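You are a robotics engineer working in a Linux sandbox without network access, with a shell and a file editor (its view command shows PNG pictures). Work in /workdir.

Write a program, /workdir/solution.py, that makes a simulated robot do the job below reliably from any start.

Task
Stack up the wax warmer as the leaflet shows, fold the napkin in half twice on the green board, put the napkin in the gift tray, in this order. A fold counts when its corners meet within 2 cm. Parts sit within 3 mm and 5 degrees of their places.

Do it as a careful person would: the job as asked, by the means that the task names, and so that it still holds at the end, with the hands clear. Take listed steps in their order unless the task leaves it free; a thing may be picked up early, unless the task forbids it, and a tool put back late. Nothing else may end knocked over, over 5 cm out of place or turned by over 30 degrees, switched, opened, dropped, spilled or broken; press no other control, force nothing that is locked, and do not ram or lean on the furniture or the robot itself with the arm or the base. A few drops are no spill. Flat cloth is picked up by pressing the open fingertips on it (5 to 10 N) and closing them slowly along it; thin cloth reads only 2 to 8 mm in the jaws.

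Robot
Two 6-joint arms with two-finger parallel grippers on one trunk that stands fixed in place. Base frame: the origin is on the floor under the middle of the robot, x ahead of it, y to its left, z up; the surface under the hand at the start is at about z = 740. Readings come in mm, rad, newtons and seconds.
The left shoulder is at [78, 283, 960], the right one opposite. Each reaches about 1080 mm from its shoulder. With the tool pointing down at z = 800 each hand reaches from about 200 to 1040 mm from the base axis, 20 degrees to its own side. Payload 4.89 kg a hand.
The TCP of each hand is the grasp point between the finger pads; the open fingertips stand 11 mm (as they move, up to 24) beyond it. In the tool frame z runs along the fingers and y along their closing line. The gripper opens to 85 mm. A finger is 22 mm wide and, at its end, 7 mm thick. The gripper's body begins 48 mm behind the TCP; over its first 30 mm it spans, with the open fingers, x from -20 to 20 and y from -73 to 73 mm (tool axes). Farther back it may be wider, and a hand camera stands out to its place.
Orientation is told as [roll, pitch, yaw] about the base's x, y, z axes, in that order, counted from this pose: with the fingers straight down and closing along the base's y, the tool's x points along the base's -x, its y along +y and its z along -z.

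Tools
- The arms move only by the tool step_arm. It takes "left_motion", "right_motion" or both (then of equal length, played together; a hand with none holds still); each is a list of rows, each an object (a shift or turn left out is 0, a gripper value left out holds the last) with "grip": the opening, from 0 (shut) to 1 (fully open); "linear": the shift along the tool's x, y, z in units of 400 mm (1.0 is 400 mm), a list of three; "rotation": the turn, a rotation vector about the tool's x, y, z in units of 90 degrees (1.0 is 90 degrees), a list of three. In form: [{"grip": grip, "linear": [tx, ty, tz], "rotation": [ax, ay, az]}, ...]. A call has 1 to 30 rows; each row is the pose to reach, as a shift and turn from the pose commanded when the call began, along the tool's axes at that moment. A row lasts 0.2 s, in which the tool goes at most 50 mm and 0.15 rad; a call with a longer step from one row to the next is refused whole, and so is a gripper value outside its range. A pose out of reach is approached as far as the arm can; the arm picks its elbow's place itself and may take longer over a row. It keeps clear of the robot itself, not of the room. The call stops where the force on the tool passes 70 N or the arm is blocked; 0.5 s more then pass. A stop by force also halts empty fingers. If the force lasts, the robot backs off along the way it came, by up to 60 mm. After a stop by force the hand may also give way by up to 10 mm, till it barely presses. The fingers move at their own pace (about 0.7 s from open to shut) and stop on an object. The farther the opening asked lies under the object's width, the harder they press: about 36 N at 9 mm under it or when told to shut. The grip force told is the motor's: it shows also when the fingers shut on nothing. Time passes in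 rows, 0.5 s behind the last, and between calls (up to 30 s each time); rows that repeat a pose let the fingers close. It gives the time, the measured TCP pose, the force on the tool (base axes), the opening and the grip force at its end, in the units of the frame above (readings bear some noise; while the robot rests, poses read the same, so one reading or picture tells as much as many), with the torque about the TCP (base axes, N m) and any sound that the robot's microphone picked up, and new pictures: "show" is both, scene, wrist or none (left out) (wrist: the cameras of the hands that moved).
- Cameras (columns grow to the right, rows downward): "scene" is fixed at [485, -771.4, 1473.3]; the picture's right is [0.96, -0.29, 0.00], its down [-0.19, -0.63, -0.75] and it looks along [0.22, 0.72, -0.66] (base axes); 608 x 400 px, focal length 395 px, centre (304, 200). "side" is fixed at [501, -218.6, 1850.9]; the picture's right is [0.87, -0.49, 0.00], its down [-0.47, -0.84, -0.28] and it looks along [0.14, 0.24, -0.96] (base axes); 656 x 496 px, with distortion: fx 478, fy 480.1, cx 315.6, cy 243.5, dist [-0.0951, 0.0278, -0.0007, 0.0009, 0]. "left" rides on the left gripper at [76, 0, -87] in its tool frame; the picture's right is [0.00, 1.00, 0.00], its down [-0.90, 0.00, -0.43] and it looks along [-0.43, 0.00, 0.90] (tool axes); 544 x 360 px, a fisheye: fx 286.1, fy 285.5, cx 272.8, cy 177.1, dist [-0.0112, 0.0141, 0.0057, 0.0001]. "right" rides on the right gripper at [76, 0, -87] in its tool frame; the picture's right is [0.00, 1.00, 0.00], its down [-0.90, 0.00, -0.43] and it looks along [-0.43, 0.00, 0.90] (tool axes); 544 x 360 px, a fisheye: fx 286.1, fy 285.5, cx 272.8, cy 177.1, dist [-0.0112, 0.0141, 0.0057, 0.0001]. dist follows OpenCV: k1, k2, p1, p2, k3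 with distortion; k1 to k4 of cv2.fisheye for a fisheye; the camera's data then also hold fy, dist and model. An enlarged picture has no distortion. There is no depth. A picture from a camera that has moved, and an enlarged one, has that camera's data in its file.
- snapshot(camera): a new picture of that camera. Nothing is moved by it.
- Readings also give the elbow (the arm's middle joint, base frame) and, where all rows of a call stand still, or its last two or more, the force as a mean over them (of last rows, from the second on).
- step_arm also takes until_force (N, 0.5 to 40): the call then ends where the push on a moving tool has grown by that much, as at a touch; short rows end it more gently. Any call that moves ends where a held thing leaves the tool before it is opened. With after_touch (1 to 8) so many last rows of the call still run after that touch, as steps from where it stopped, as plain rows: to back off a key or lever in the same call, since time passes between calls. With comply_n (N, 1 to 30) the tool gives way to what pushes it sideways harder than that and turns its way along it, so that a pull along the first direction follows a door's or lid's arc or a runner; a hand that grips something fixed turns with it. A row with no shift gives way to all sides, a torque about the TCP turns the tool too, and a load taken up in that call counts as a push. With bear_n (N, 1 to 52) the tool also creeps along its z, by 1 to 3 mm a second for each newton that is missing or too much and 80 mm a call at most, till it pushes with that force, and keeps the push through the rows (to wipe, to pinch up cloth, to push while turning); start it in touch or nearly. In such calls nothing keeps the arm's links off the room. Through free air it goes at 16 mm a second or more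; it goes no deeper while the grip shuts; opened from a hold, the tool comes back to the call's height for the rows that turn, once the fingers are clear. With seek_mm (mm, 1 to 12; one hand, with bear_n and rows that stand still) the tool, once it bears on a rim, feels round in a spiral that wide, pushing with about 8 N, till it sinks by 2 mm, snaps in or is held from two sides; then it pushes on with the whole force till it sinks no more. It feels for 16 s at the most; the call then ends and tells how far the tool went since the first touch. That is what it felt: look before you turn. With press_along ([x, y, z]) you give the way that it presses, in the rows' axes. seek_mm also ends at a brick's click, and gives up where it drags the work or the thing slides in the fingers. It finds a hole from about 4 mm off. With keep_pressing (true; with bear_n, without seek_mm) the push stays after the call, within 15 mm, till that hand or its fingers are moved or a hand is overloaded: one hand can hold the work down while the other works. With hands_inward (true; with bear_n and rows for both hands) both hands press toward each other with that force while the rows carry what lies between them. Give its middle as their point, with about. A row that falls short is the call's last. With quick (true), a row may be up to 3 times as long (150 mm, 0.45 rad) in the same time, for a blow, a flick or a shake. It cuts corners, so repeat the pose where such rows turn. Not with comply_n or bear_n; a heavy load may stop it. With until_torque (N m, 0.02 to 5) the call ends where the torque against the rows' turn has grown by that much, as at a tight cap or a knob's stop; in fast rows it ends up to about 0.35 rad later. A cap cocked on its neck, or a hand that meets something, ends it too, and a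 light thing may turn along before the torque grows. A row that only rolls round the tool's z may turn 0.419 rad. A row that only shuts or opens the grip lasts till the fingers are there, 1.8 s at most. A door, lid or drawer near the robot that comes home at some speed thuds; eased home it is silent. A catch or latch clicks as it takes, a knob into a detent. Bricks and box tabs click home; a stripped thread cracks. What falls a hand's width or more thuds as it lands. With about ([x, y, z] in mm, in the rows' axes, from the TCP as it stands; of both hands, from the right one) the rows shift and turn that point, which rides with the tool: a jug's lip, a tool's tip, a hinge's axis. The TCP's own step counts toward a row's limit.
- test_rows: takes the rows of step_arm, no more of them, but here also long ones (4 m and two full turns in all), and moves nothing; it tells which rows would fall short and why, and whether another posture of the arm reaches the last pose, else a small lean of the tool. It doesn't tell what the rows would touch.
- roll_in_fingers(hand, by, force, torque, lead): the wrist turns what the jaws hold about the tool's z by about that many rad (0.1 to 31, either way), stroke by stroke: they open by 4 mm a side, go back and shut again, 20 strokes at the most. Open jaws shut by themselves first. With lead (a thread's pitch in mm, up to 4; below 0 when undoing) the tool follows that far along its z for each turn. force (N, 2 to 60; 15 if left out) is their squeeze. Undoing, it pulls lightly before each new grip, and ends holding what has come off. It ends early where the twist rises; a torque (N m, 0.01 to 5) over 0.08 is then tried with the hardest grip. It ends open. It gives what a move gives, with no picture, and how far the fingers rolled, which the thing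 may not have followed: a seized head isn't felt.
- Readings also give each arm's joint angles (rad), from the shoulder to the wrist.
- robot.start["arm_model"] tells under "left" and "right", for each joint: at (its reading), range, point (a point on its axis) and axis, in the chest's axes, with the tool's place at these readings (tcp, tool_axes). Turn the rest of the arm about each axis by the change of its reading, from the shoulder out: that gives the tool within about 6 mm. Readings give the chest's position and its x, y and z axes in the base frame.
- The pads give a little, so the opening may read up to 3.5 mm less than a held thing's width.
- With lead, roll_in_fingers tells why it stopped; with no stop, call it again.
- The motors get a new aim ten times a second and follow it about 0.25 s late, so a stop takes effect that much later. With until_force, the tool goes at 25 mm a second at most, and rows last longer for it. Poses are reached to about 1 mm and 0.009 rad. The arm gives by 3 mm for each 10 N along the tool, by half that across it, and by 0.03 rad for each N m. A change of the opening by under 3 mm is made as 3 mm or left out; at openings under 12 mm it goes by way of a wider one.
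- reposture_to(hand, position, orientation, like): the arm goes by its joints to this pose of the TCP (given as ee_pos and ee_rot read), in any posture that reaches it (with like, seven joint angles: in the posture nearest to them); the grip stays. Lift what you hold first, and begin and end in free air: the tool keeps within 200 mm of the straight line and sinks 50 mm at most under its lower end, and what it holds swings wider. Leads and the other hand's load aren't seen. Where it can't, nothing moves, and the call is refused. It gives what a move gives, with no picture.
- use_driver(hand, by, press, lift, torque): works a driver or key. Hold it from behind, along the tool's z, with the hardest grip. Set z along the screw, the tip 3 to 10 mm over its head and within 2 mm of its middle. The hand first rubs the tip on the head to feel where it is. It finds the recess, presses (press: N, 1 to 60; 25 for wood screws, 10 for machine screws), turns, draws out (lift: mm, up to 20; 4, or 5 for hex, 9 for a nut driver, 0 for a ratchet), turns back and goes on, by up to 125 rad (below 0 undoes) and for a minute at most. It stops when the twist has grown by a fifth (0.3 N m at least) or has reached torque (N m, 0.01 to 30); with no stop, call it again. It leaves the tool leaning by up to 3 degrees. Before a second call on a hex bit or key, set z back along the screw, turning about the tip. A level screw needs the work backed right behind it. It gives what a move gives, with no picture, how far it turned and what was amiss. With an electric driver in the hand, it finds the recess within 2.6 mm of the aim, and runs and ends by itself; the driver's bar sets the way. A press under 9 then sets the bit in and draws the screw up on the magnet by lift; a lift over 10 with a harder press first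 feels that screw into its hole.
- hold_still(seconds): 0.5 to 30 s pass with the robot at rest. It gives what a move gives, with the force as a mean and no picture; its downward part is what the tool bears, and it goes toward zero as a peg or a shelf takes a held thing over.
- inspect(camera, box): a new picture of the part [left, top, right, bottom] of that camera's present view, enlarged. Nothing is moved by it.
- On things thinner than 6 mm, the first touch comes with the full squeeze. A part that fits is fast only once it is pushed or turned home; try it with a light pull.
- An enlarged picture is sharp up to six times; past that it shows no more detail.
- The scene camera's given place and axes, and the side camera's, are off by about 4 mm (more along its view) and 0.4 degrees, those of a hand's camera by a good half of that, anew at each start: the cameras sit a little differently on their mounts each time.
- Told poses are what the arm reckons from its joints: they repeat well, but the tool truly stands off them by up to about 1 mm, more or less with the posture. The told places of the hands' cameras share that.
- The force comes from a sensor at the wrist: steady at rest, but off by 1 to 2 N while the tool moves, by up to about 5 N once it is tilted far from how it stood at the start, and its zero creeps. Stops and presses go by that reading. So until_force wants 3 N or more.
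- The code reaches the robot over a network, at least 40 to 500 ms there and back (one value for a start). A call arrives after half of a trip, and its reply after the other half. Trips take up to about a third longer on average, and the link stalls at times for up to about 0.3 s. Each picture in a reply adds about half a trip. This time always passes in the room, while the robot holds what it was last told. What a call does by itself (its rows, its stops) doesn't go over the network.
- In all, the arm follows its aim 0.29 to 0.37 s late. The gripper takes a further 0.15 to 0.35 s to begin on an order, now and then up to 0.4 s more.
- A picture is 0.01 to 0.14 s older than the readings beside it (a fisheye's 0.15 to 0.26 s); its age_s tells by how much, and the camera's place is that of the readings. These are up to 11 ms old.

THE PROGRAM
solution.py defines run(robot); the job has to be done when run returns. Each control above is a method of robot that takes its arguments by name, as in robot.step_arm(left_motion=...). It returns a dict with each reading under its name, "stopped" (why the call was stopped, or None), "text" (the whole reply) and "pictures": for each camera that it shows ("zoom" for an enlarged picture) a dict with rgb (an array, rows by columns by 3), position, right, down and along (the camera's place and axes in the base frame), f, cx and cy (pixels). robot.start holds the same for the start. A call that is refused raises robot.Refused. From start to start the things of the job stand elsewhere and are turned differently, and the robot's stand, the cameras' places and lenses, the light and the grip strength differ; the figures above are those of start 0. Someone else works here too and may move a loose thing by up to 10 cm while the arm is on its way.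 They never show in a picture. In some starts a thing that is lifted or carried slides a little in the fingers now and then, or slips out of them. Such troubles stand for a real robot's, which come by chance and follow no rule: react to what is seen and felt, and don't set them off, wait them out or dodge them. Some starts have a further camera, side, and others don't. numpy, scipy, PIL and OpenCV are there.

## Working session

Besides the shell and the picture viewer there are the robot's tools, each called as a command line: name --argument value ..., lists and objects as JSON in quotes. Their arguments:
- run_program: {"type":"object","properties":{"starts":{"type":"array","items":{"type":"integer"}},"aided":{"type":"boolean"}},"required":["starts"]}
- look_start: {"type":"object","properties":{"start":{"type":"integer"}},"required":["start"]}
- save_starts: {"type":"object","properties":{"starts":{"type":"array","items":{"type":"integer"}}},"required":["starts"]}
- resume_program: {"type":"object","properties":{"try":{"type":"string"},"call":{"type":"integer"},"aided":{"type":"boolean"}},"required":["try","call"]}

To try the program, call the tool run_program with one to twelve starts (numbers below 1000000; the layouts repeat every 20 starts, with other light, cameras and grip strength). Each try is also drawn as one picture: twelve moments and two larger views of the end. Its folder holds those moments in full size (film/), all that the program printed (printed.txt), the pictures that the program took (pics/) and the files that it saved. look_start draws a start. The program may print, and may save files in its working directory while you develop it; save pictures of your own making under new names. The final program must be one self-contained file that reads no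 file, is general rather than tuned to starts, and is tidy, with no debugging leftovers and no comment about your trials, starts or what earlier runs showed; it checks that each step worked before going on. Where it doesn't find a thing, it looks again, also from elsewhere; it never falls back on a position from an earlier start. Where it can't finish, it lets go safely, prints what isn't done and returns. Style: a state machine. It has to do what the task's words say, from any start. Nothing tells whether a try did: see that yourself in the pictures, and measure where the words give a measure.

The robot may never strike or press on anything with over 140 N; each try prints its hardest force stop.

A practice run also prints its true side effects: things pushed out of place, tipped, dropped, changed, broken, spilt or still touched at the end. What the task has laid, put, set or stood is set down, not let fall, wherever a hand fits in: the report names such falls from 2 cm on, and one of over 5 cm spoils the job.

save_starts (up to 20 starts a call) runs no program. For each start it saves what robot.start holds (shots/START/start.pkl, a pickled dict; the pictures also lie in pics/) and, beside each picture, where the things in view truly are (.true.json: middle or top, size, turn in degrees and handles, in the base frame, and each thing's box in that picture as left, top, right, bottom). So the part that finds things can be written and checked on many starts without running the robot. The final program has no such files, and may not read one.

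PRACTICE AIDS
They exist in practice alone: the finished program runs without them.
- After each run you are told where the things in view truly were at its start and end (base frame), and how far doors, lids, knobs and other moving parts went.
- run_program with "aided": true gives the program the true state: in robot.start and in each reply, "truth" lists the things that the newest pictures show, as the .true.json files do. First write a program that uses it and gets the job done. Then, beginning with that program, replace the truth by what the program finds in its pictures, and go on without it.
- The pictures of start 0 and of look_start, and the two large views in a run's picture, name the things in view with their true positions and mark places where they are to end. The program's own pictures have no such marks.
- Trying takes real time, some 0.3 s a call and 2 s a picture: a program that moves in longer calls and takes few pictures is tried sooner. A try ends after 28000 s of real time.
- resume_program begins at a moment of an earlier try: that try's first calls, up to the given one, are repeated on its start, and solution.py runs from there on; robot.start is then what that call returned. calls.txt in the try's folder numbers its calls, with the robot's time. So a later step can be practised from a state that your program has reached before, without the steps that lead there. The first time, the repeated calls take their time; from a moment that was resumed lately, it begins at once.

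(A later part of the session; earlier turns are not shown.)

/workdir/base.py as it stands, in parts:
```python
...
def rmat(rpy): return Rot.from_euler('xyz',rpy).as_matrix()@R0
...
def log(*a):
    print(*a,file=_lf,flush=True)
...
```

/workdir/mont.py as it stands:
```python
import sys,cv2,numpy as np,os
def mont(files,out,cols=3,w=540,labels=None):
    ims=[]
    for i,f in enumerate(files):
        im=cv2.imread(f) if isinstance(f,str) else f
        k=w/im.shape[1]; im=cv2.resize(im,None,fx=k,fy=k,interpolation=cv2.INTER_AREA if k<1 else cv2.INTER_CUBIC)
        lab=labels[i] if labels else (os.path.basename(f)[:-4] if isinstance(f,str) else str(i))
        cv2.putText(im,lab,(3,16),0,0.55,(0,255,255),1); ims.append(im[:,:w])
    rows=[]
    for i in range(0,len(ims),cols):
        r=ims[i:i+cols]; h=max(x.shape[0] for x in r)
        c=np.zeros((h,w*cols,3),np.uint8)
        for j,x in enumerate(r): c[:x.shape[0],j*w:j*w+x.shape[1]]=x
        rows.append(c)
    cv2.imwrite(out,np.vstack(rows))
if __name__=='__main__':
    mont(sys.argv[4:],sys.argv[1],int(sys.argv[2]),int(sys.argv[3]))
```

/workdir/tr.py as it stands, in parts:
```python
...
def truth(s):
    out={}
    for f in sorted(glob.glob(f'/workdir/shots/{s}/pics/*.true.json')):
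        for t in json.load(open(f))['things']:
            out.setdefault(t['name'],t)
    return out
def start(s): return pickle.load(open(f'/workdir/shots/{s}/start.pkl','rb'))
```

```bash
cd /workdir && for s in 101 102 104 107 113 116; do echo == $s; grep -E "MOVED|SLIP|stopped|high|tilt [1-9]" runs/016_start$s/log.txt | awk '/high/{ if ($0 !~ /high -?0\.[0-9] /) print; next} {print}' | cut -c1-170; grep -E "grasp|hover" runs/016_start$s/log.txt | sed 's/  */ /g' | awk '{printf "%s", $0; if ($1=="hover") print ""}' | sed 's/\[ /[/g' | cut -c1-100; done
```

```text
== 101
   e [-0.5  1.9  0. ] high 7.6 [0.4, -0.8, 0.3] [0.14, 0.0, -0.02] [739.0, 330.0, 846.0] 0 [740.0, 328.0, 750.0]
   e [ 1.4 -1.5  0. ] high 7.8 [-0.2, 0.0, -0.8] [-0.02, -0.04, -0.01] [742.0, 327.0, 870.0] 1 [740.0, 328.0, 750.0]
   e [ 0. -0.  0.] high 8.5 [-0.3, -0.4, -1.1] [0.06, -0.03, -0.02] [740.0, 328.0, 870.0] 1 [740.0, 328.0, 750.0]
 grasp 54.5 [-0.1 -0.4 20.2] 0 42.0 hover 62.5 [0.7 0.1 20.2] 0 42.0
 grasp 91.7 [0.1 -0.4 22.6] 0 37.9 hover 99.4 [0.4 -0.5 21.9] 0 37.9
 grasp 128.6 [0.7 -0.1 26.6] 0 58.1 hover 134.8 [0.8 -0.6 26.7] 1 58.1
 grasp 163.9 [-0.3 -0.7 19.7] 0 57.6 hover 170.9 [0.3 -0.3 18.7] 0 57.6
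 grasp 200.0 [-0.1 -1. 19.6] 0 57.1 hover 207.8 [-0.1 -0.2 19.5] 0 57.1
 grasp 242.9 [0.2 0. 22. ] 0 33.1 hover 250.0 [-0. -0.4 22.1] 0 33.1
 grasp 278.8 [-0.2 -0.8 30.5] 0 18.0 hover 286.0 [-0.1 -0.5 29.8] 0 18.0
== 102
MOVED late [598. 156. 749.] [660.0, 179.0, 749.0]
   e [1.3 2.1 0. ] high 4.1 [-0.9, -0.1, -0.8] [-0.01, -0.14, 0.01] [745.0, 183.0, 763.0] 0 [743.0, 181.0, 750.0]
   e [0. 0. 0.] high 1.1 [-0.3, 0.1, -1.6] [-0.02, -0.06, 0.01] [743.0, 182.0, 760.0] 0 [743.0, 182.0, 752.0]
   e [-2.1 -1.3  0. ] high 14.3 [-1.1, -0.4, -0.8] [0.05, -0.15, 0.01] [747.0, 197.0, 783.0] 1 [750.0, 198.0, 750.0]
   e [ 1.1 -2.2  0. ] high 5.8 [-0.4, -0.4, -0.6] [0.04, -0.11, 0.02] [751.0, 195.0, 795.0] 0 [750.0, 198.0, 750.0]
   e [-0.7  2.4  0. ] high 7.2 [-0.2, -0.4, 0.2] [0.04, -0.06, 0.01] [750.0, 201.0, 834.0] 1 [750.0, 198.0, 750.0]
   e [-1.  -2.3  0. ] high 6.1 [0.1, 0.1, -1.3] [-0.02, 0.01, 0.0] [749.0, 196.0, 846.0] 1 [750.0, 198.0, 750.0]
   e [ 1.9 -1.6  0. ] high 7.0 [-0.5, 0.1, -0.6] [-0.04, -0.09, 0.02] [752.0, 196.0, 870.0] 1 [750.0, 198.0, 750.0]
 grasp 58.8 [0.3 -0.6 19.4] 0 42.1 hover 64.5 [0.5 -0.4 19.3] 0 42.1
 grasp 97.2 [0.1 -0.1 21.8] 0 37.7 hover 104.0 [0.4 0.1 21.9] 0 37.7
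 grasp 137.8 [-0.3 -0.1 26.4] 0 57.7 hover 142.8 [-0.4 0.6 26.4] 0 57.7
 grasp 178.3 [0.3 -0.1 18.6] 0 58.0 hover 184.2 [0.7 -0.5 19. ] 0 58.0
 grasp 216.4 [0.1 0.2 19.4] 0 57.7 hover 222.9 [-0.1 -0.2 19.4] 1 57.7
 grasp 254.4 [-0. 0.1 22.2] 0 33.3 hover 260.5 [-0.2 -0.1 22.1] 0 33.3
 grasp 286.0 [-0.1 -0.2 29. ] 0 17.7 hover 292.9 [0.7 0.2 28.9] 0 17.2
== 104
   e [ 0.8 -1.3  0. ] high 4.4 [1.2, 0.6, -0.2] [-0.07, 0.13, 0.0] [711.0, 196.0, 763.0] 0 [710.0, 198.0, 750.0]
   e [ 0. -0.  0.] high 2.5 [1.5, -0.2, 0.3] [0.06, 0.16, 0.01] [711.0, 198.0, 761.0] 0 [711.0, 198.0, 750.0]
   e [ 0.  -1.5  0. ] high 2.4 [0.7, 0.2, -0.1] [0.03, 0.11, 0.0] [712.0, 195.0, 851.0] 0 [712.0, 197.0, 750.0]
   e [-0.1 -1.5  0. ] high 7.7 [0.5, -0.2, -0.1] [0.06, 0.1, 0.01] [712.0, 195.0, 870.0] 1 [712.0, 197.0, 750.0]
   e [-0. -0.  0.] high 7.3 [0.0, 0.2, -0.9] [-0.01, 0.02, 0.0] [713.0, 197.0, 869.0] 1 [712.0, 197.0, 750.0]
 grasp 56.8 [0.7 0.7 19.6] 0 42.5 hover 63.9 [0.5 0.8 19.6] 0 42.5
 grasp 103.2 [0.2 0.2 21.4] 0 38.1 hover 110.3 [-0.1 0.7 21.8] 0 38.1
 grasp 142.3 [-0.4 0.4 27. ] 0 57.1 hover 149.8 [-0.5 0.2 26.5] 1 57.1
 grasp 180.9 [-0.5 0. 18.2] 0 56.8 hover 187.6 [-0.5 0.9 18.2] 0 56.8
 grasp 217.6 [0.1 0.7 19.2] 0 58.1 hover 225.2 [-0.5 -0.2 18.7] 0 58.1
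 grasp 255.4 [0.3 0.1 22.1] 0 33.7 hover 263.0 [0.2 0.7 22.3] 1 33.7
 grasp 294.0 [0. -0. 30.5] 0 17.7 hover 301.9 [0.1 0.2 29.7] 0 17.7
== 107
   e [-1.8 -2.4  0. ] high 1.4 [0.0, 0.8, 0.2] [-0.1, 0.0, 0.02] [634.0, 284.0, 759.0] 2 [634.0, 284.0, 750.0]
   e [-3.   0.4  0. ] high 13.7 [0.7, 1.0, 0.5] [-0.15, 0.09, 0.01] [631.0, 284.0, 783.0] 4 [634.0, 283.0, 750.0]
   e [-3.  -0.1  0. ] high 5.8 [-0.1, 0.3, -0.1] [-0.04, -0.01, 0.0] [629.0, 282.0, 795.0] 3 [631.0, 283.0, 750.0]
   e [-0.3 -3.   0. ] high 7.5 [0.6, 0.5, 1.8] [-0.04, 0.08, 0.0] [630.0, 279.0, 834.0] 1 [630.0, 283.0, 750.0]
MOVED late [876. 267. 750.] [833.0, 307.0, 750.0]
   e [-3.   0.2  0. ] high 6.7 [0.8, 0.6, 1.5] [-0.09, 0.11, 0.0] [627.0, 283.0, 846.0] 1 [630.0, 283.0, 750.0]
   e [2.7 1.4 0. ] high 1.6 [0.5, 0.1, 1.9] [-0.03, 0.12, 0.01] [633.0, 284.0, 850.0] 0 [631.0, 283.0, 750.0]
   e [-2.6  1.5  0. ] high 7.0 [0.5, 0.3, 0.6] [-0.04, 0.08, 0.0] [629.0, 284.0, 870.0] 4 [631.0, 283.0, 750.0]
 grasp 53.4 [0.7 -0.7 20.2] 0 42.0 hover 60.4 [0.8 -0.2 19.9] 0 42.0
 grasp 89.2 [-0.1 -0.3 21.6] 0 37.2 hover 95.9 [-0.8 -0.5 22. ] 0 37.2
 grasp 132.9 [0.6 0.3 26.6] 0 57.2 hover 139.2 [0.3 0.1 26.3] 0 57.2
 grasp 177.3 [-0. -0.1 18.9] 0 57.5 hover 184.7 [-0.1 0.4 19.8] 0 57.5
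 grasp 234.7 [0.6 -0.1 19.2] 0 58.0 hover 241.8 [0.2 -0.3 18.7] 0 58.0
 grasp 277.8 [0.2 -0.5 22. ] 0 33.2 hover 284.7 [0.3 -0.2 22.3] 0 33.2
 grasp 313.4 [-0.2 -0.7 29.1] 0 17.5 hover 321.2 [0.2 -0.3 30.1] 0 17.5
== 113
MOVED late [645. 275. 749.] [580.0, 228.0, 749.0]
   e [1.8 0.9 0. ] high 2.4 [-0.3, 0.4, -1.2] [-0.08, -0.04, -0.01] [765.0, 259.0, 760.0] 0 [764.0, 260.0, 752.0]
tealight yaw 0 tilt 5
   e [ 2. -0.  0.] high 1.6 [-0.7, -0.7, 0.4] [0.12, -0.06, 0.0] [775.0, 257.0, 850.0] 0 [773.0, 257.0, 750.0]
 grasp 60.0 [0.2 -0.4 19.9] 0 42.0 hover 66.8 [-0. 0.4 20.2] 0 42.0
 grasp 93.3 [-1. -0.3 22.4] 0 37.2 hover 100.3 [-1.9 0.2 22.6] 0 37.2
 grasp 127.0 [-0.6 -0.2 26.7] 0 56.8 hover 133.1 [-0.1 -0.3 27. ] 0 56.8
 grasp 160.3 [0.3 0.3 18.5] 0 57.6 hover 166.1 [0.4 -0.5 18.9] 0 57.6
 grasp 192.3 [0.2 -0.2 19.6] 0 58.0 hover 198.3 [-0.2 -0. 19.3] 0 58.0
 grasp 224.2 [-0.4 -0.1 22.3] 0 33.6 hover 231.1 [-0.4 0.2 21.9] 0 33.6
 grasp 257.6 [0.4 0.1 29.7] 0 17.6 hover 264.8 [-0.1 0.3 29. ] 0 17.6
== 116
   e [0.7 1.3 0. ] high 2.8 [-0.3, -0.1, -0.6] [0.01, -0.04, 0.02] [668.0, 348.0, 760.0] 1 [669.0, 348.0, 750.0]
   e [0. 0. 0.] high 2.5 [-0.4, -0.2, -0.8] [0.02, -0.06, 0.01] [669.0, 349.0, 760.0] 0 [669.0, 349.0, 750.0]
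   e [-0.5  1.4  0. ] high 7.2 [0.0, 0.4, -0.1] [-0.06, 0.02, 0.01] [671.0, 349.0, 870.0] 2 [672.0, 348.0, 750.0]
   e [-0.  0.  0.] high 1.1 [0.3, 0.4, 0.6] [-0.05, 0.06, 0.01] [672.0, 348.0, 864.0] 1 [672.0, 348.0, 750.0]
 grasp 63.4 [0.5 -0.4 20.6] 0 42.7 hover 70.5 [0.4 0.1 20.3] 0 42.7
 grasp 115.2 [-0.3 0.1 22.5] 0 37.7 hover 123.5 [0.1 -0.3 22.2] 0 37.7
 grasp 156.8 [0.3 0.2 26.5] 0 56.9 hover 163.7 [0.1 -0.6 26.6] 0 56.9
 grasp 196.9 [1.3 -0.4 18.7] 0 58.1 hover 204.4 [0.6 -0.4 19. ] 0 58.1
 grasp 236.5 [0.5 0.2 19.5] 0 57.6 hover 244.2 [0.5 -0.3 19.8] 0 57.6
 grasp 276.0 [0.2 0.4 22.2] 0 33.1 hover 283.7 [0.5 0.1 21.7] 1 33.1
 grasp 316.9 [-0.3 0.6 30.2] 0 18.0 hover 325.4 [-0.9 0.1 30.4] 0 18.0
```

```bash
cd /workdir && cat > dat.py <<'EOF'
import pickle,cv2,numpy as np,glob
from mont import mont
def load(d):
    D=pickle.load(open(d+'/data.pkl','rb'))
    for e in D: e['pic']['rgb']=cv2.imdecode(e['pic']['rgb'],cv2.IMREAD_UNCHANGED)
    return D
def bgr(e): return np.ascontiguousarray(e['pic']['rgb'][...,::-1])
EOF
python3 -c "
from dat import *
D=load('runs/016_start101')
E=[e for e in D if e['tag'].startswith('lookz')]+[e for e in D if e['tag']=='calib'][:1]
mont([bgr(e) for e in E],'view/a.png',4,480,[e['tag'] for e in E])
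print({k:v for k,v in E[0]['pic'].items() if k!='rgb'})
ims=[]
for d in sorted(glob.glob('runs/016*')):
    D=load(d); ims+=[bgr(e) for e in D if e['tag']=='survey'][:2]
mont(ims,'view/b.png',4,480)
"
```

```text
{'position': array([692.5, 620. , 929.8]), 'right': array([-0.0035,  1.    ,  0.0031]), 'down': array([0.9035, 0.0018, 0.4286]), 'along': array([ 0.4286,  0.0042, -0.9035]), 'f': 1117.0, 'cx': 281.6, 'cy': 331.4, 'age_s': 0.217}
```

View /workdir/view/a.png

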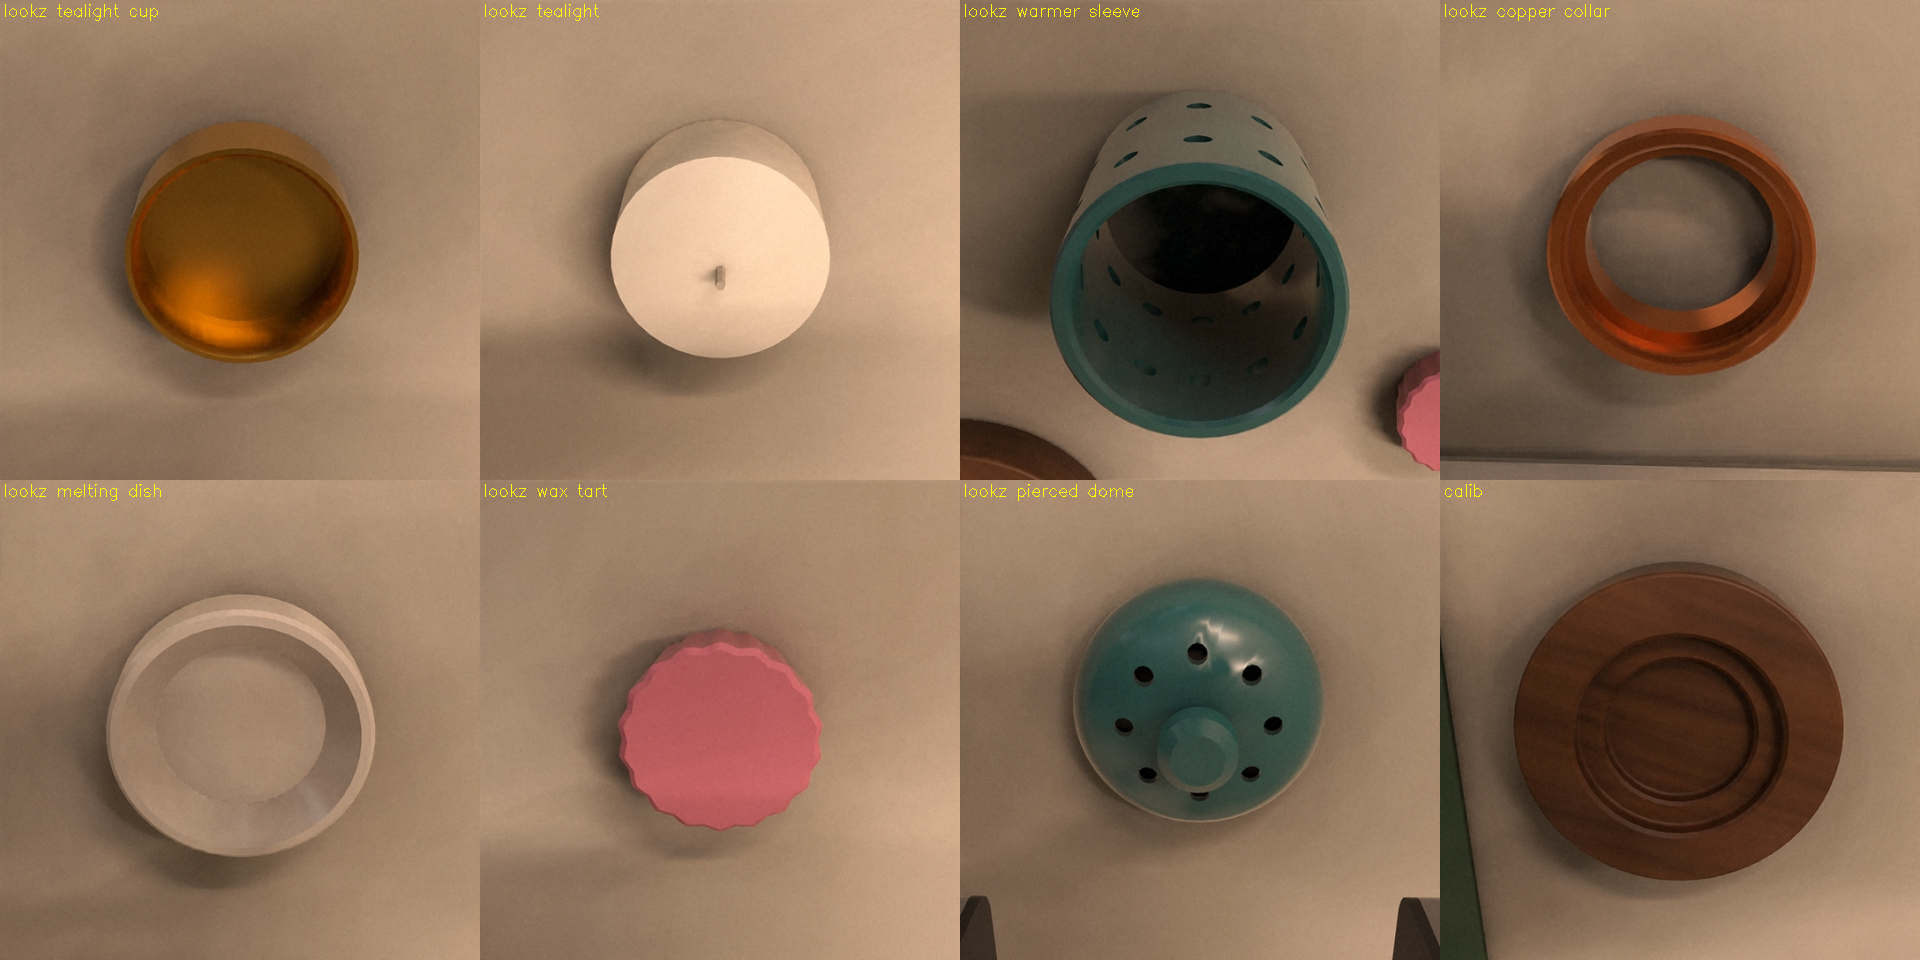

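View /workdir/view/b.png

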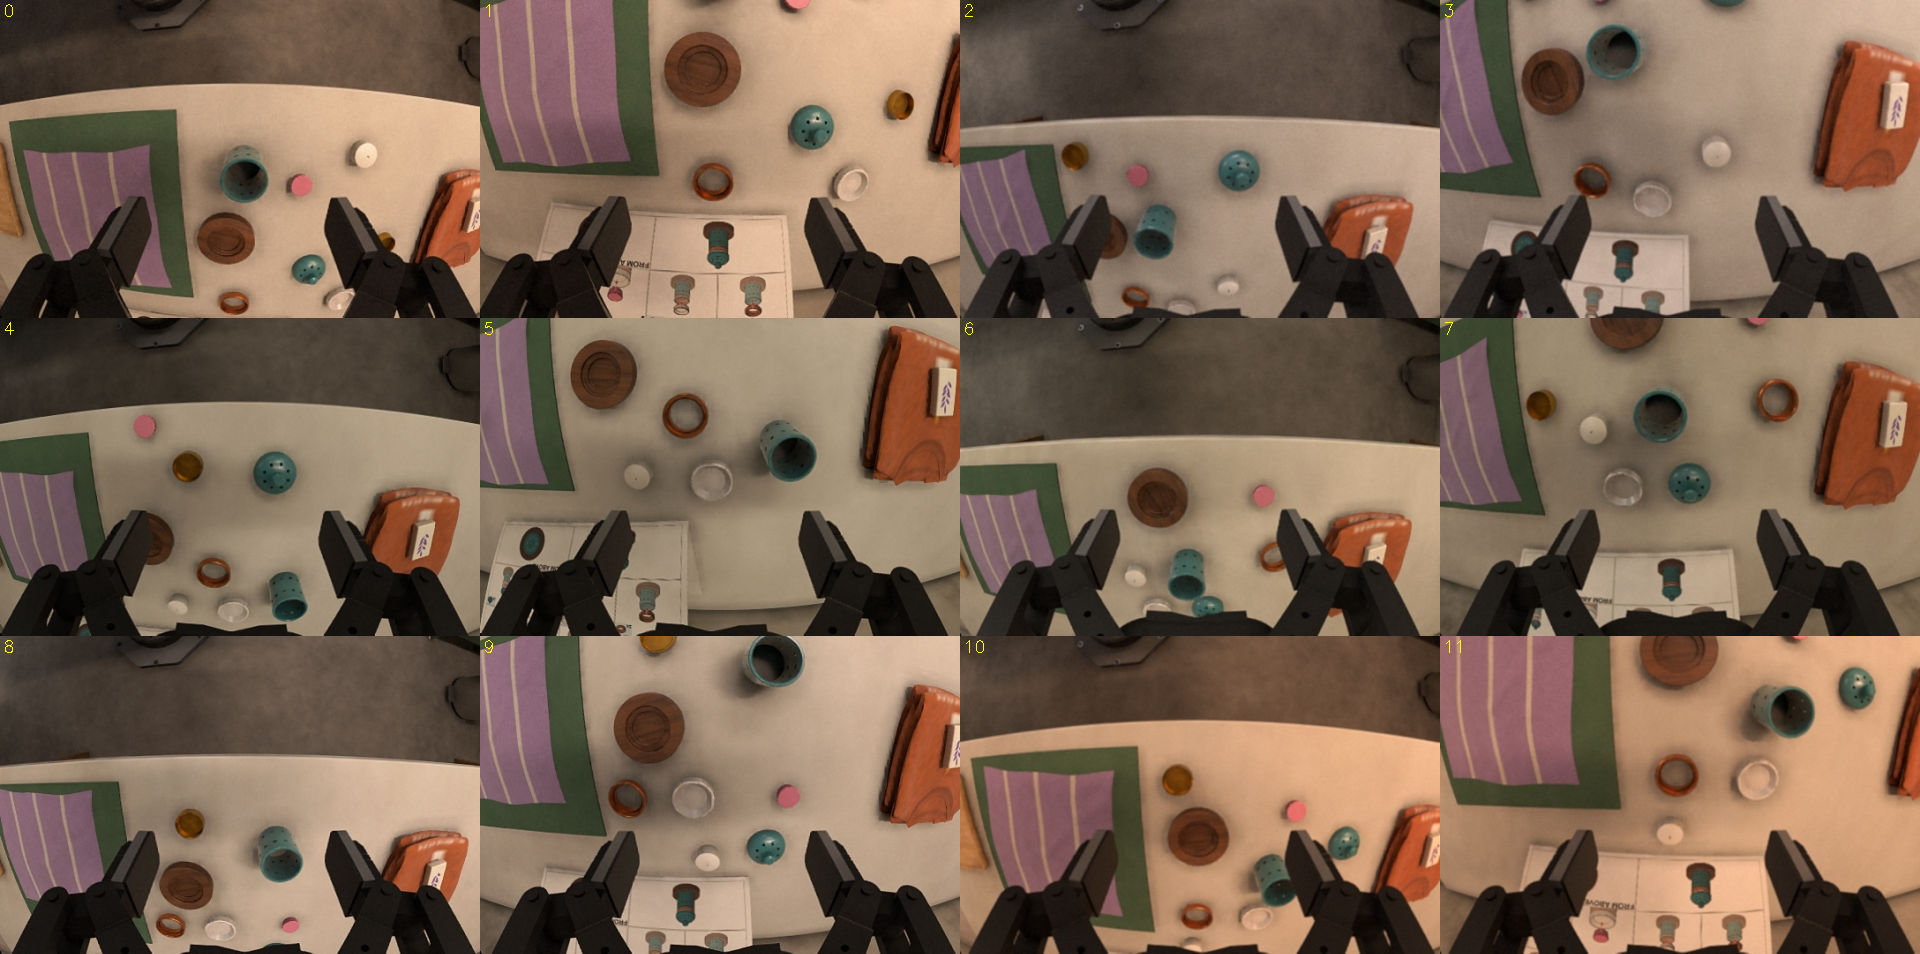

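```bash
cd /workdir && cat > v0.py <<'EOF'
import numpy as np, cv2, math
from scipy.spatial.transform import Rotation
from scipy.optimize import least_squares
from scipy import ndimage
UP=np.array([0,0,1.])
class View:
    def __init__(s,pic,pose,gap,mount=np.zeros(6)):
        s.rgb=pic['rgb']; s.tcp,s.tool=pose; s.gap=gap; s.pic=pic
        s.f=np.array([pic['f'],pic.get('fy',pic['f'])]); s.c=np.array([pic['cx'],pic['cy']]); s.dist=pic['dist'] if pic.get('model')=='fisheye' else None
        s.remount(mount); s._g={}
    def remount(s,m):
        p=s.pic; s.eye=np.array(p['position'])+s.tool@m[:3]
        s.axes=Rotation.from_rotvec(s.tool@m[3:]).as_matrix()@np.array([p['right'],p['down'],p['along']]).T
    def project(s,P):
        d=(np.asarray(P)-s.eye)@s.axes
        if s.dist is None: return s.c+s.f*d[...,:2]/np.maximum(d[...,2:],1e-3)
        r=np.hypot(d[...,0],d[...,1])+1e-9; t=np.arctan2(r,d[...,2]); t2=np.minimum(t,1.4)**2; k=s.dist
        return s.c+s.f*d[...,:2]*(t*(1+t2*(k[0]+t2*(k[1]+t2*(k[2]+t2*k[3]))))/r)[...,None]
    def grad(s,sig):
        if sig not in s._g:
            L=cv2.GaussianBlur(np.log(s.rgb.astype(np.float32)+20),(0,0),sig)
            s._g[sig]=(cv2.Sobel(L,-1,1,0,scale=sig/8),cv2.Sobel(L,-1,0,1,scale=sig/8))
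        return s._g[sig]
    def across(s,uv,n,sig):
        gx,gy=s.grad(sig); sh=uv.shape[:-1]; m=uv.reshape(-1,sh[-1],2).astype(np.float32)
        a=cv2.remap(gx,m,None,cv2.INTER_LINEAR).reshape(*sh,3); b=cv2.remap(gy,m,None,cv2.INTER_LINEAR).reshape(*sh,3)
        return np.linalg.norm(a*n[...,:1]+b*n[...,1:],axis=-1),np.linalg.norm(a*n[...,1:]-b*n[...,:1],axis=-1)
A=np.linspace(0,2*np.pi,120,endpoint=False); RAD=np.c_[np.cos(A),np.sin(A),0*A]; TAN=np.c_[-np.sin(A),np.cos(A),0*A]
def ringscore(v,P,T,sig,k=.004):
    uv=v.project(P); t=v.project(P+T*.5)-uv; t/=np.linalg.norm(t,axis=-1,keepdims=True); n=t[...,::-1]*[1,-1]
    a,b=v.across(uv,n,sig); return np.maximum(a-b,0)
EOF
cat > t1.py <<'EOF'
from dat import *; from v0 import *
# (r,z) maps of edge energy; centre from the main ring with the height given
MAIN={'warmer foot':(46,19),'tealight cup':(21.5,18),'tealight':(19,24),'warmer sleeve':(29,69.5),'copper collar':(29,18.5),'melting dish':(29,19.5),'wax tart':(16.6,15),'pierced dome':(32,8)}
import matplotlib; 
EOF
python3 -c "import matplotlib; print(matplotlib.__version__)"; python3 -c "
from dat import *
D=load('runs/016_start113')
E=[e for e in D if e['tag'].startswith('held')]+[e for e in D if e['tag'].startswith('placedz')][-1:]
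mont([bgr(e) for e in E],'view/a.png',4,480,[e['tag'] for e in E])
"
```

```text
Traceback (most recent call last):
  File "<string>", line 1, in <module>
    import matplotlib; print(matplotlib.__version__)
    ^^^^^^^^^^^^^^^^^
ModuleNotFoundError: No module named 'matplotlib'
```

View /workdir/view/a.png

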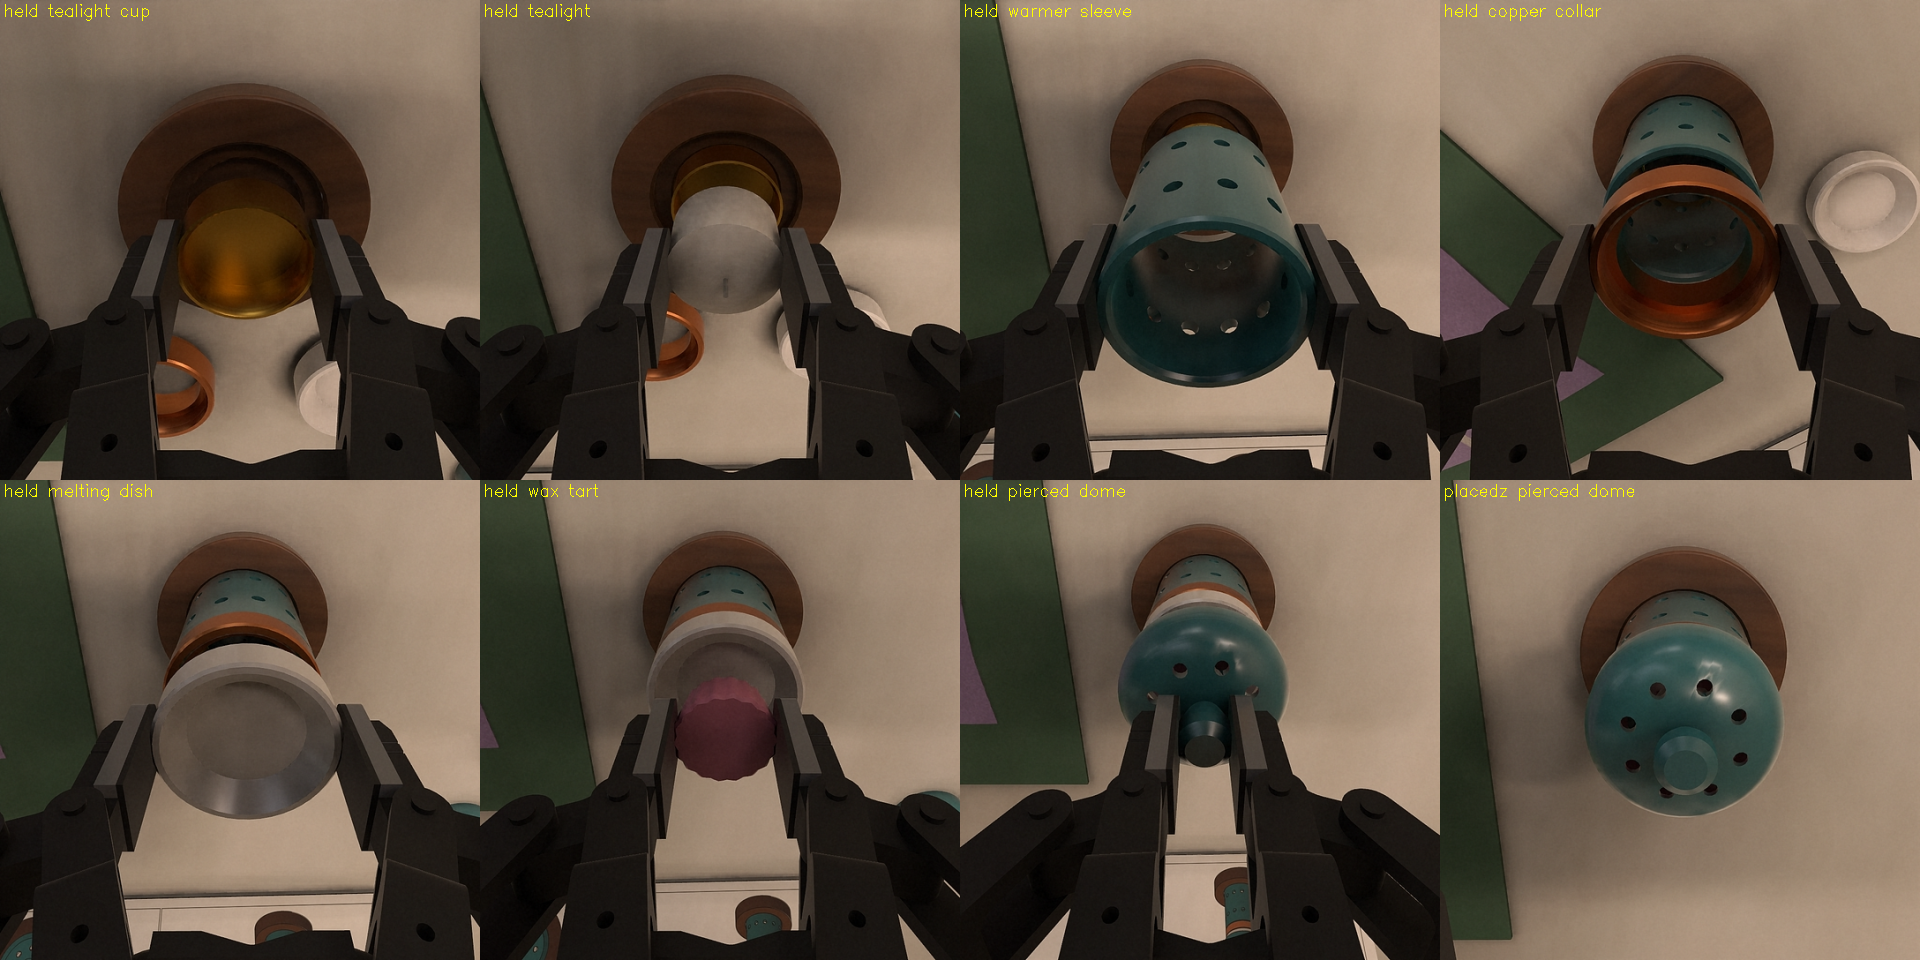

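```bash
cd /workdir && cat > t1.py <<'EOF'
from dat import *; from v0 import *
import itertools
def search(v,c,rings,span,step,sig,dz=(0,)):
    P=np.vstack([RAD*r+UP*z for r,z in rings]); T=np.vstack([TAN]*len(rings))
    o=np.arange(-span,span+1e-6,step); G=np.array(list(itertools.product(o,o,dz)))
    s=ringscore(v,c+G[:,None]+P,T,sig); s=(s/(s+.03)).mean(1); i=s.argmax(); return c+G[i],s[i]
def fit(v,c,rings,z=True):
    c,s=search(v,c,rings,5,.5,2.5,np.arange(-4,4.1,2) if z else (0,))
    c,s=search(v,c,rings,.8,.2,1.2,np.arange(-1.5,1.6,.5) if z else (0,))
    return search(v,c,rings,.2,.05,1.2,np.arange(-.4,.41,.1) if z else (0,))
def calib(D):
    E=[e for e in D if e['tag']=='calib']; V=[View(e['pic'],e['pose'],e['gap']) for e in E]
    F=np.array([*E[0]['truth']['warmer foot']['centre'][:2],740.])
    M=[(fit(v,F,[(46,19)])[0]-v.eye)@v.axes for v in V]
    def res(x):
        r=[]
        for v,m in zip(V,M):
            v.remount(x[:6]); r+=list((v.eye+v.axes@m-[x[6],x[7],740])/[.1,.1,.4])
        return np.r_[r,x[:3]/2,x[3:6]/.004]
    o=least_squares(res,np.r_[np.zeros(6),F[:2]])
    print('mount',np.round(o.x[:3],1),np.round(np.degrees(o.x[3:6]),2),'F err',np.round(o.x[6:]-F[:2],2),np.round(o.fun[:12],1)); return o.x[:6]
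MAIN={'warmer foot':(46,19),'tealight cup':(21.5,18),'tealight':(19,24),'warmer sleeve':(29,69),'copper collar':(29,18),'melting dish':(29,19),'wax tart':(16.6,15),'pierced dome':(32,8)}
if __name__=='__main__':
  EM={n:0 for n in MAIN}
  for d in sorted(glob.glob('runs/016*')):
    D=load(d); m=calib(D); out=[]
    for n,(r0,z0) in MAIN.items():
        e=[e for e in D if e['tag']==('lookz '+n if n!='warmer foot' else 'calib')][-1 if n!='warmer foot' else 0]
        v=View(e['pic'],e['pose'],e['gap'],m); c0=np.array([*e['truth'][n]['centre'][:2],740.])
        c,s=fit(v,c0,[(r0,z0)],False); out.append(np.round(c-c0,1)[:2].tolist())
        rs=np.arange(3,r0+2,.25); zs=np.arange(-2,72 if z0>50 else 43 if r0==32 else 26,.5)
        M=[]
        for z in zs:
            s=ringscore(v,c+rs[:,None,None]*RAD+UP*z,TAN,1.2); M.append((s/(s+.02)).mean(1))
        EM[n]=EM[n]+np.array(M)/6
    print(out)
  for n,M in EM.items():
    pk=np.argwhere((M==ndimage.maximum_filter(M,(5,3)))&(M>.15)); pk=sorted(pk,key=lambda p:-M[tuple(p)])[:9]
    print(n,[(float(3+.25*p[1]),float(-2+.5*p[0]),round(float(M[tuple(p)]),2)) for p in pk])
EOF
time python3 t1.py
```

```text
mount [-2.6  1.1  5.7] [-0.05  0.04 -0.02] F err [ 1.2  -0.16] [-0.9  0.8  0.4  0.1 -0.7  0.3  0.8 -0.1 -0.1  0.1 -0.  -0. ]
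[[1.2, -0.1], [0.3, 0.9], [0.5, 0.0], [1.3, 0.1], [0.7, 0.6], [0.5, 0.5], [0.8, 0.5], [0.5, -0.2]]
mount [ 0.5  4.2 -1. ] [ 0.   -0.02 -0.07] F err [-1.82  0.56] [-0.6  0.5 -0.4 -0.  -0.6 -0.6  0.7 -0.1  0.8 -0.   0.3  0.1]
[[-2.0, 0.6], [-1.5, 0.9], [-1.8, -0.2], [-1.4, -0.2], [-1.1, 0.6], [-1.0, -0.1], [-1.3, 0.4], [-2.6, 0.2]]
mount [-1.6  1.8  0.9] [-0.28  0.07 -0.02] F err [-0.75 -1.39] [-0.2  1.   0.6 -0.4 -0.4 -0.5  0.3 -0.4 -0.6  0.2 -0.3  0.5]
[[-0.7, -1.4], [-0.8, -2.2], [-0.8, -2.4], [-1.3, -2.0], [-0.3, -1.6], [-0.5, -2.3], [-1.5, -1.9], [-1.4, -1.5]]
mount [ 2.6  1.1 -5.9] [-0.07  0.   -0.02] F err [1.14 1.24] [ 0.4 -0.2 -0.1 -0.1  0.3 -0.2 -0.3 -0.  -0.1 -0.  -0.  -0.1]
[[1.1, 1.2], [0.8, 2.1], [0.5, 1.8], [1.0, 0.9], [1.0, 1.3], [1.3, 1.1], [0.7, 1.6], [-0.2, 1.1]]
mount [ 0.1 -2.   1.9] [-0.45 -0.02  0.03] F err [-1.67  0.29] [-0.3  0.2  1.1  0.4  0.1  0.3 -0.1  0.4 -1.2 -0.1 -0.7  0. ]
[[-1.6, 0.2], [-2.0, 0.9], [-1.4, 0.3], [-2.0, 0.6], [-1.4, 0.9], [-1.2, 0.7], [-2.0, 0.8], [-1.2, 0.1]]
mount [-0.5 -0.   1.1] [ 0.1  -0.17  0.03] F err [ 1.59 -0.8 ] [-0.3 -1.5  0.9  0.8  0.5 -0.2 -0.3  0.9  0.4 -0.2  0.1 -1. ]
[[1.6, -0.9], [1.3, -0.6], [1.0, -0.4], [1.5, 0.1], [1.7, -0.6], [2.0, -0.5], [1.3, -0.5], [1.7, -0.6]]
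warmer foot [(46.0, 19.0, 0.9), (22.0, 12.0, 0.8), (29.5, 18.5, 0.79), (30.0, 17.0, 0.79), (45.0, 21.0, 0.79), (21.75, 9.5, 0.76), (29.25, 15.0, 0.76), (22.75, 14.5, 0.74), (30.5, 20.5, 0.74)]
tealight cup [(21.5, 18.0, 0.93), (21.0, 15.5, 0.84), (19.25, 16.0, 0.64), (21.25, 0.0, 0.63), (23.0, 7.5, 0.6), (18.25, 7.0, 0.55), (21.75, 3.0, 0.55), (19.25, 4.5, 0.49), (17.5, 25.5, 0.46)]
tealight [(19.0, 24.0, 0.81), (19.0, 2.5, 0.45), (20.5, 13.0, 0.25), (19.25, 16.0, 0.25), (16.5, 16.0, 0.18), (15.5, 12.5, 0.17), (11.5, 0.0, 0.17), (20.75, 25.0, 0.17), (12.75, 4.5, 0.16)]
warmer sleeve [(28.75, 69.0, 0.87), (24.75, 69.0, 0.83), (28.25, 70.5, 0.79), (26.0, 70.0, 0.76), (27.75, 63.5, 0.6), (28.25, 66.0, 0.58), (25.5, -0.5, 0.52), (25.0, 1.0, 0.51), (25.0, 53.5, 0.51)]
copper collar [(29.0, 18.0, 0.89), (21.5, 11.5, 0.89), (28.25, 19.5, 0.87), (21.0, 1.5, 0.78), (26.0, 19.0, 0.77), (24.5, 16.5, 0.76), (24.5, 12.5, 0.7), (19.75, 4.0, 0.68), (22.25, -2.0, 0.67)]
melting dish [(29.0, 19.0, 0.83), (28.25, 21.0, 0.72), (26.0, 20.5, 0.68), (26.75, 23.5, 0.61), (30.75, 15.5, 0.57), (19.0, 11.5, 0.52), (30.25, 13.0, 0.51), (29.5, 9.0, 0.49), (28.5, 16.0, 0.47)]
wax tart [(16.5, 15.0, 0.67), (15.75, 17.0, 0.54), (16.5, 6.5, 0.31), (16.0, 5.0, 0.3), (15.5, 3.5, 0.3), (15.25, 5.0, 0.3), (17.75, 23.0, 0.29), (14.0, -2.0, 0.29), (14.5, 0.5, 0.29)]
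pierced dome [(31.75, 8.5, 0.75), (9.0, 39.0, 0.71), (27.5, 18.5, 0.58), (33.25, 5.0, 0.58), (6.0, 42.0, 0.55), (9.5, 34.0, 0.53), (10.0, 36.0, 0.52), (32.25, 12.5, 0.46), (7.0, 26.0, 0.39)]
real	0m13.979s
user	0m13.706s
sys	0m0.464s
```

```bash
cd /workdir && cat > t2.py <<'EOF'
from dat import *; from v0 import *; import tr
from base import rmat
FACE={'warmer foot':(0,42,20),'tealight cup':(0,19,18),'tealight':(0,16,24),'warmer sleeve':(25.5,28.5,70),'copper collar':(23,28,19),'melting dish':(0,27,20),'wax tart':(0,14,16),'pierced dome':(0,28,15)}
S={n:[] for n in list(FACE)+['napkin','green','tray','shirt']}; W=[]
def samp(v,P):
    uv=v.project(P); h,w=v.rgb.shape[:2]; d=(P-v.eye)@v.tool
    ok=(uv[:,0]>2)&(uv[:,0]<w-3)&(uv[:,1]>2)&(uv[:,1]<h-3)&(-d[:,0]/d[:,2]<.6)
    u=uv[ok].astype(int); return np.log(v.rgb[u[:,1],u[:,0]]+8.),ok.mean()
ch=lambda L: np.c_[L[:,0]-L[:,1],L[:,2]-L[:,1],L.mean(1)]
rng=np.random.default_rng(0); items=[]
for d in sorted(glob.glob('runs/016*')):
    for e in load(d):
        if e['tag'] in('survey','board','tray'): items.append((View(e['pic'],e['pose'],e['gap']),e['truth']))
for s in range(20):
    st=tr.start(s)
    for h in('left','right'): items.append((View(st['pictures'][h],(np.array(st[h+'_ee_pos']),rmat(st[h+'_ee_rot'])),85),tr.truth(s)))
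for v,T in items:
    B=np.array(T['green board']['top']); L,f=samp(v,B+np.c_[rng.uniform(-180,200,900),rng.choice([-1,1],900)*rng.uniform(190,550,900),np.zeros(900)])
    if len(L)<30: continue
    w=np.median(ch(L),0); W.append(w)
    for n,(r0,r1,z) in FACE.items():
        P=np.array([*T[n]['centre'][:2],740+z])+RAD*np.sqrt(rng.uniform(r0**2,r1**2,(120,1))); L,f=samp(v,P)
        if f==1: S[n].append(np.median(ch(L),0)-w)
    for n,P in(('napkin',T['napkin']['centre']+RAD*rng.uniform(0,130,(120,1))),('green',B+RAD/np.abs(RAD).max(1,keepdims=True)*172),('tray',T['gift tray']['top']+RAD*rng.uniform(0,80,(120,1))),('shirt',B+[35,740,35]+RAD*80)):
        L,f=samp(v,P)
        if f>.4: S[n].append(np.median(ch(L),0)-w)
print('table',np.round(np.percentile(W,[0,50,100],axis=0).T,2).tolist())
for n,x in S.items(): print(n,len(x),np.round(np.percentile(x,[3,50,97],axis=0).T,2).tolist())
EOF
python3 t2.py
```

```text
Traceback (most recent call last):
  File "/workdir/t2.py", line 24, in <module>
    for n,P in(('napkin',T['napkin']['centre']+RAD*rng.uniform(0,130,(120,1))),('green',B+RAD/np.abs(RAD).max(1,keepdims=True)*172),('tray',T['gift tray']['top']+RAD*rng.uniform(0,80,(120,1))),('shirt',B+[35,740,35]+RAD*80)):
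                                                                                                                                            ~~~~~~~~~~~~~~^^^^^^^
KeyError: 'top'
```

```bash
cd /workdir && sed -i "s/T\['gift tray'\]\['top'\]/T['gift tray'].get('top',T['gift tray'].get('centre'))/" t2.py && python3 t2.py
```

```text
table [[0.07, 0.14, 0.3], [-0.31, -0.18, -0.11], [4.67, 4.91, 5.19]]
warmer foot 24 [[0.26, 0.31, 0.34], [-0.28, -0.23, -0.16], [-1.17, -0.95, -0.67]]
tealight cup 41 [[0.21, 0.32, 0.42], [-1.33, -1.08, -0.79], [-1.31, -1.03, -0.16]]
tealight 19 [[-0.06, -0.02, 0.0], [-0.0, 0.02, 0.06], [0.03, 0.27, 0.55]]
warmer sleeve 19 [[-0.4, -0.31, -0.11], [0.01, 0.06, 0.07], [-0.64, -0.51, -0.32]]
copper collar 14 [[0.08, 0.35, 0.45], [-0.41, -0.3, -0.04], [-1.14, -0.7, -0.23]]
melting dish 4 [[-0.01, -0.0, -0.0], [0.02, 0.03, 0.03], [-0.05, 0.14, 0.28]]
wax tart 33 [[0.35, 0.45, 0.47], [0.18, 0.21, 0.22], [-0.34, -0.05, 0.19]]
pierced dome 15 [[-0.47, -0.44, -0.38], [0.07, 0.08, 0.09], [-0.58, -0.47, -0.14]]
napkin 36 [[0.11, 0.13, 0.14], [0.26, 0.29, 0.32], [-0.44, -0.15, 0.1]]
green 43 [[-0.3, -0.27, -0.25], [-0.17, -0.15, -0.12], [-0.93, -0.58, -0.41]]
tray 21 [[0.13, 0.17, 0.2], [-0.32, -0.29, -0.23], [-0.36, -0.07, 0.01]]
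shirt 14 [[0.51, 0.55, 0.57], [-0.43, -0.36, -0.3], [-0.52, -0.44, -0.38]]
```

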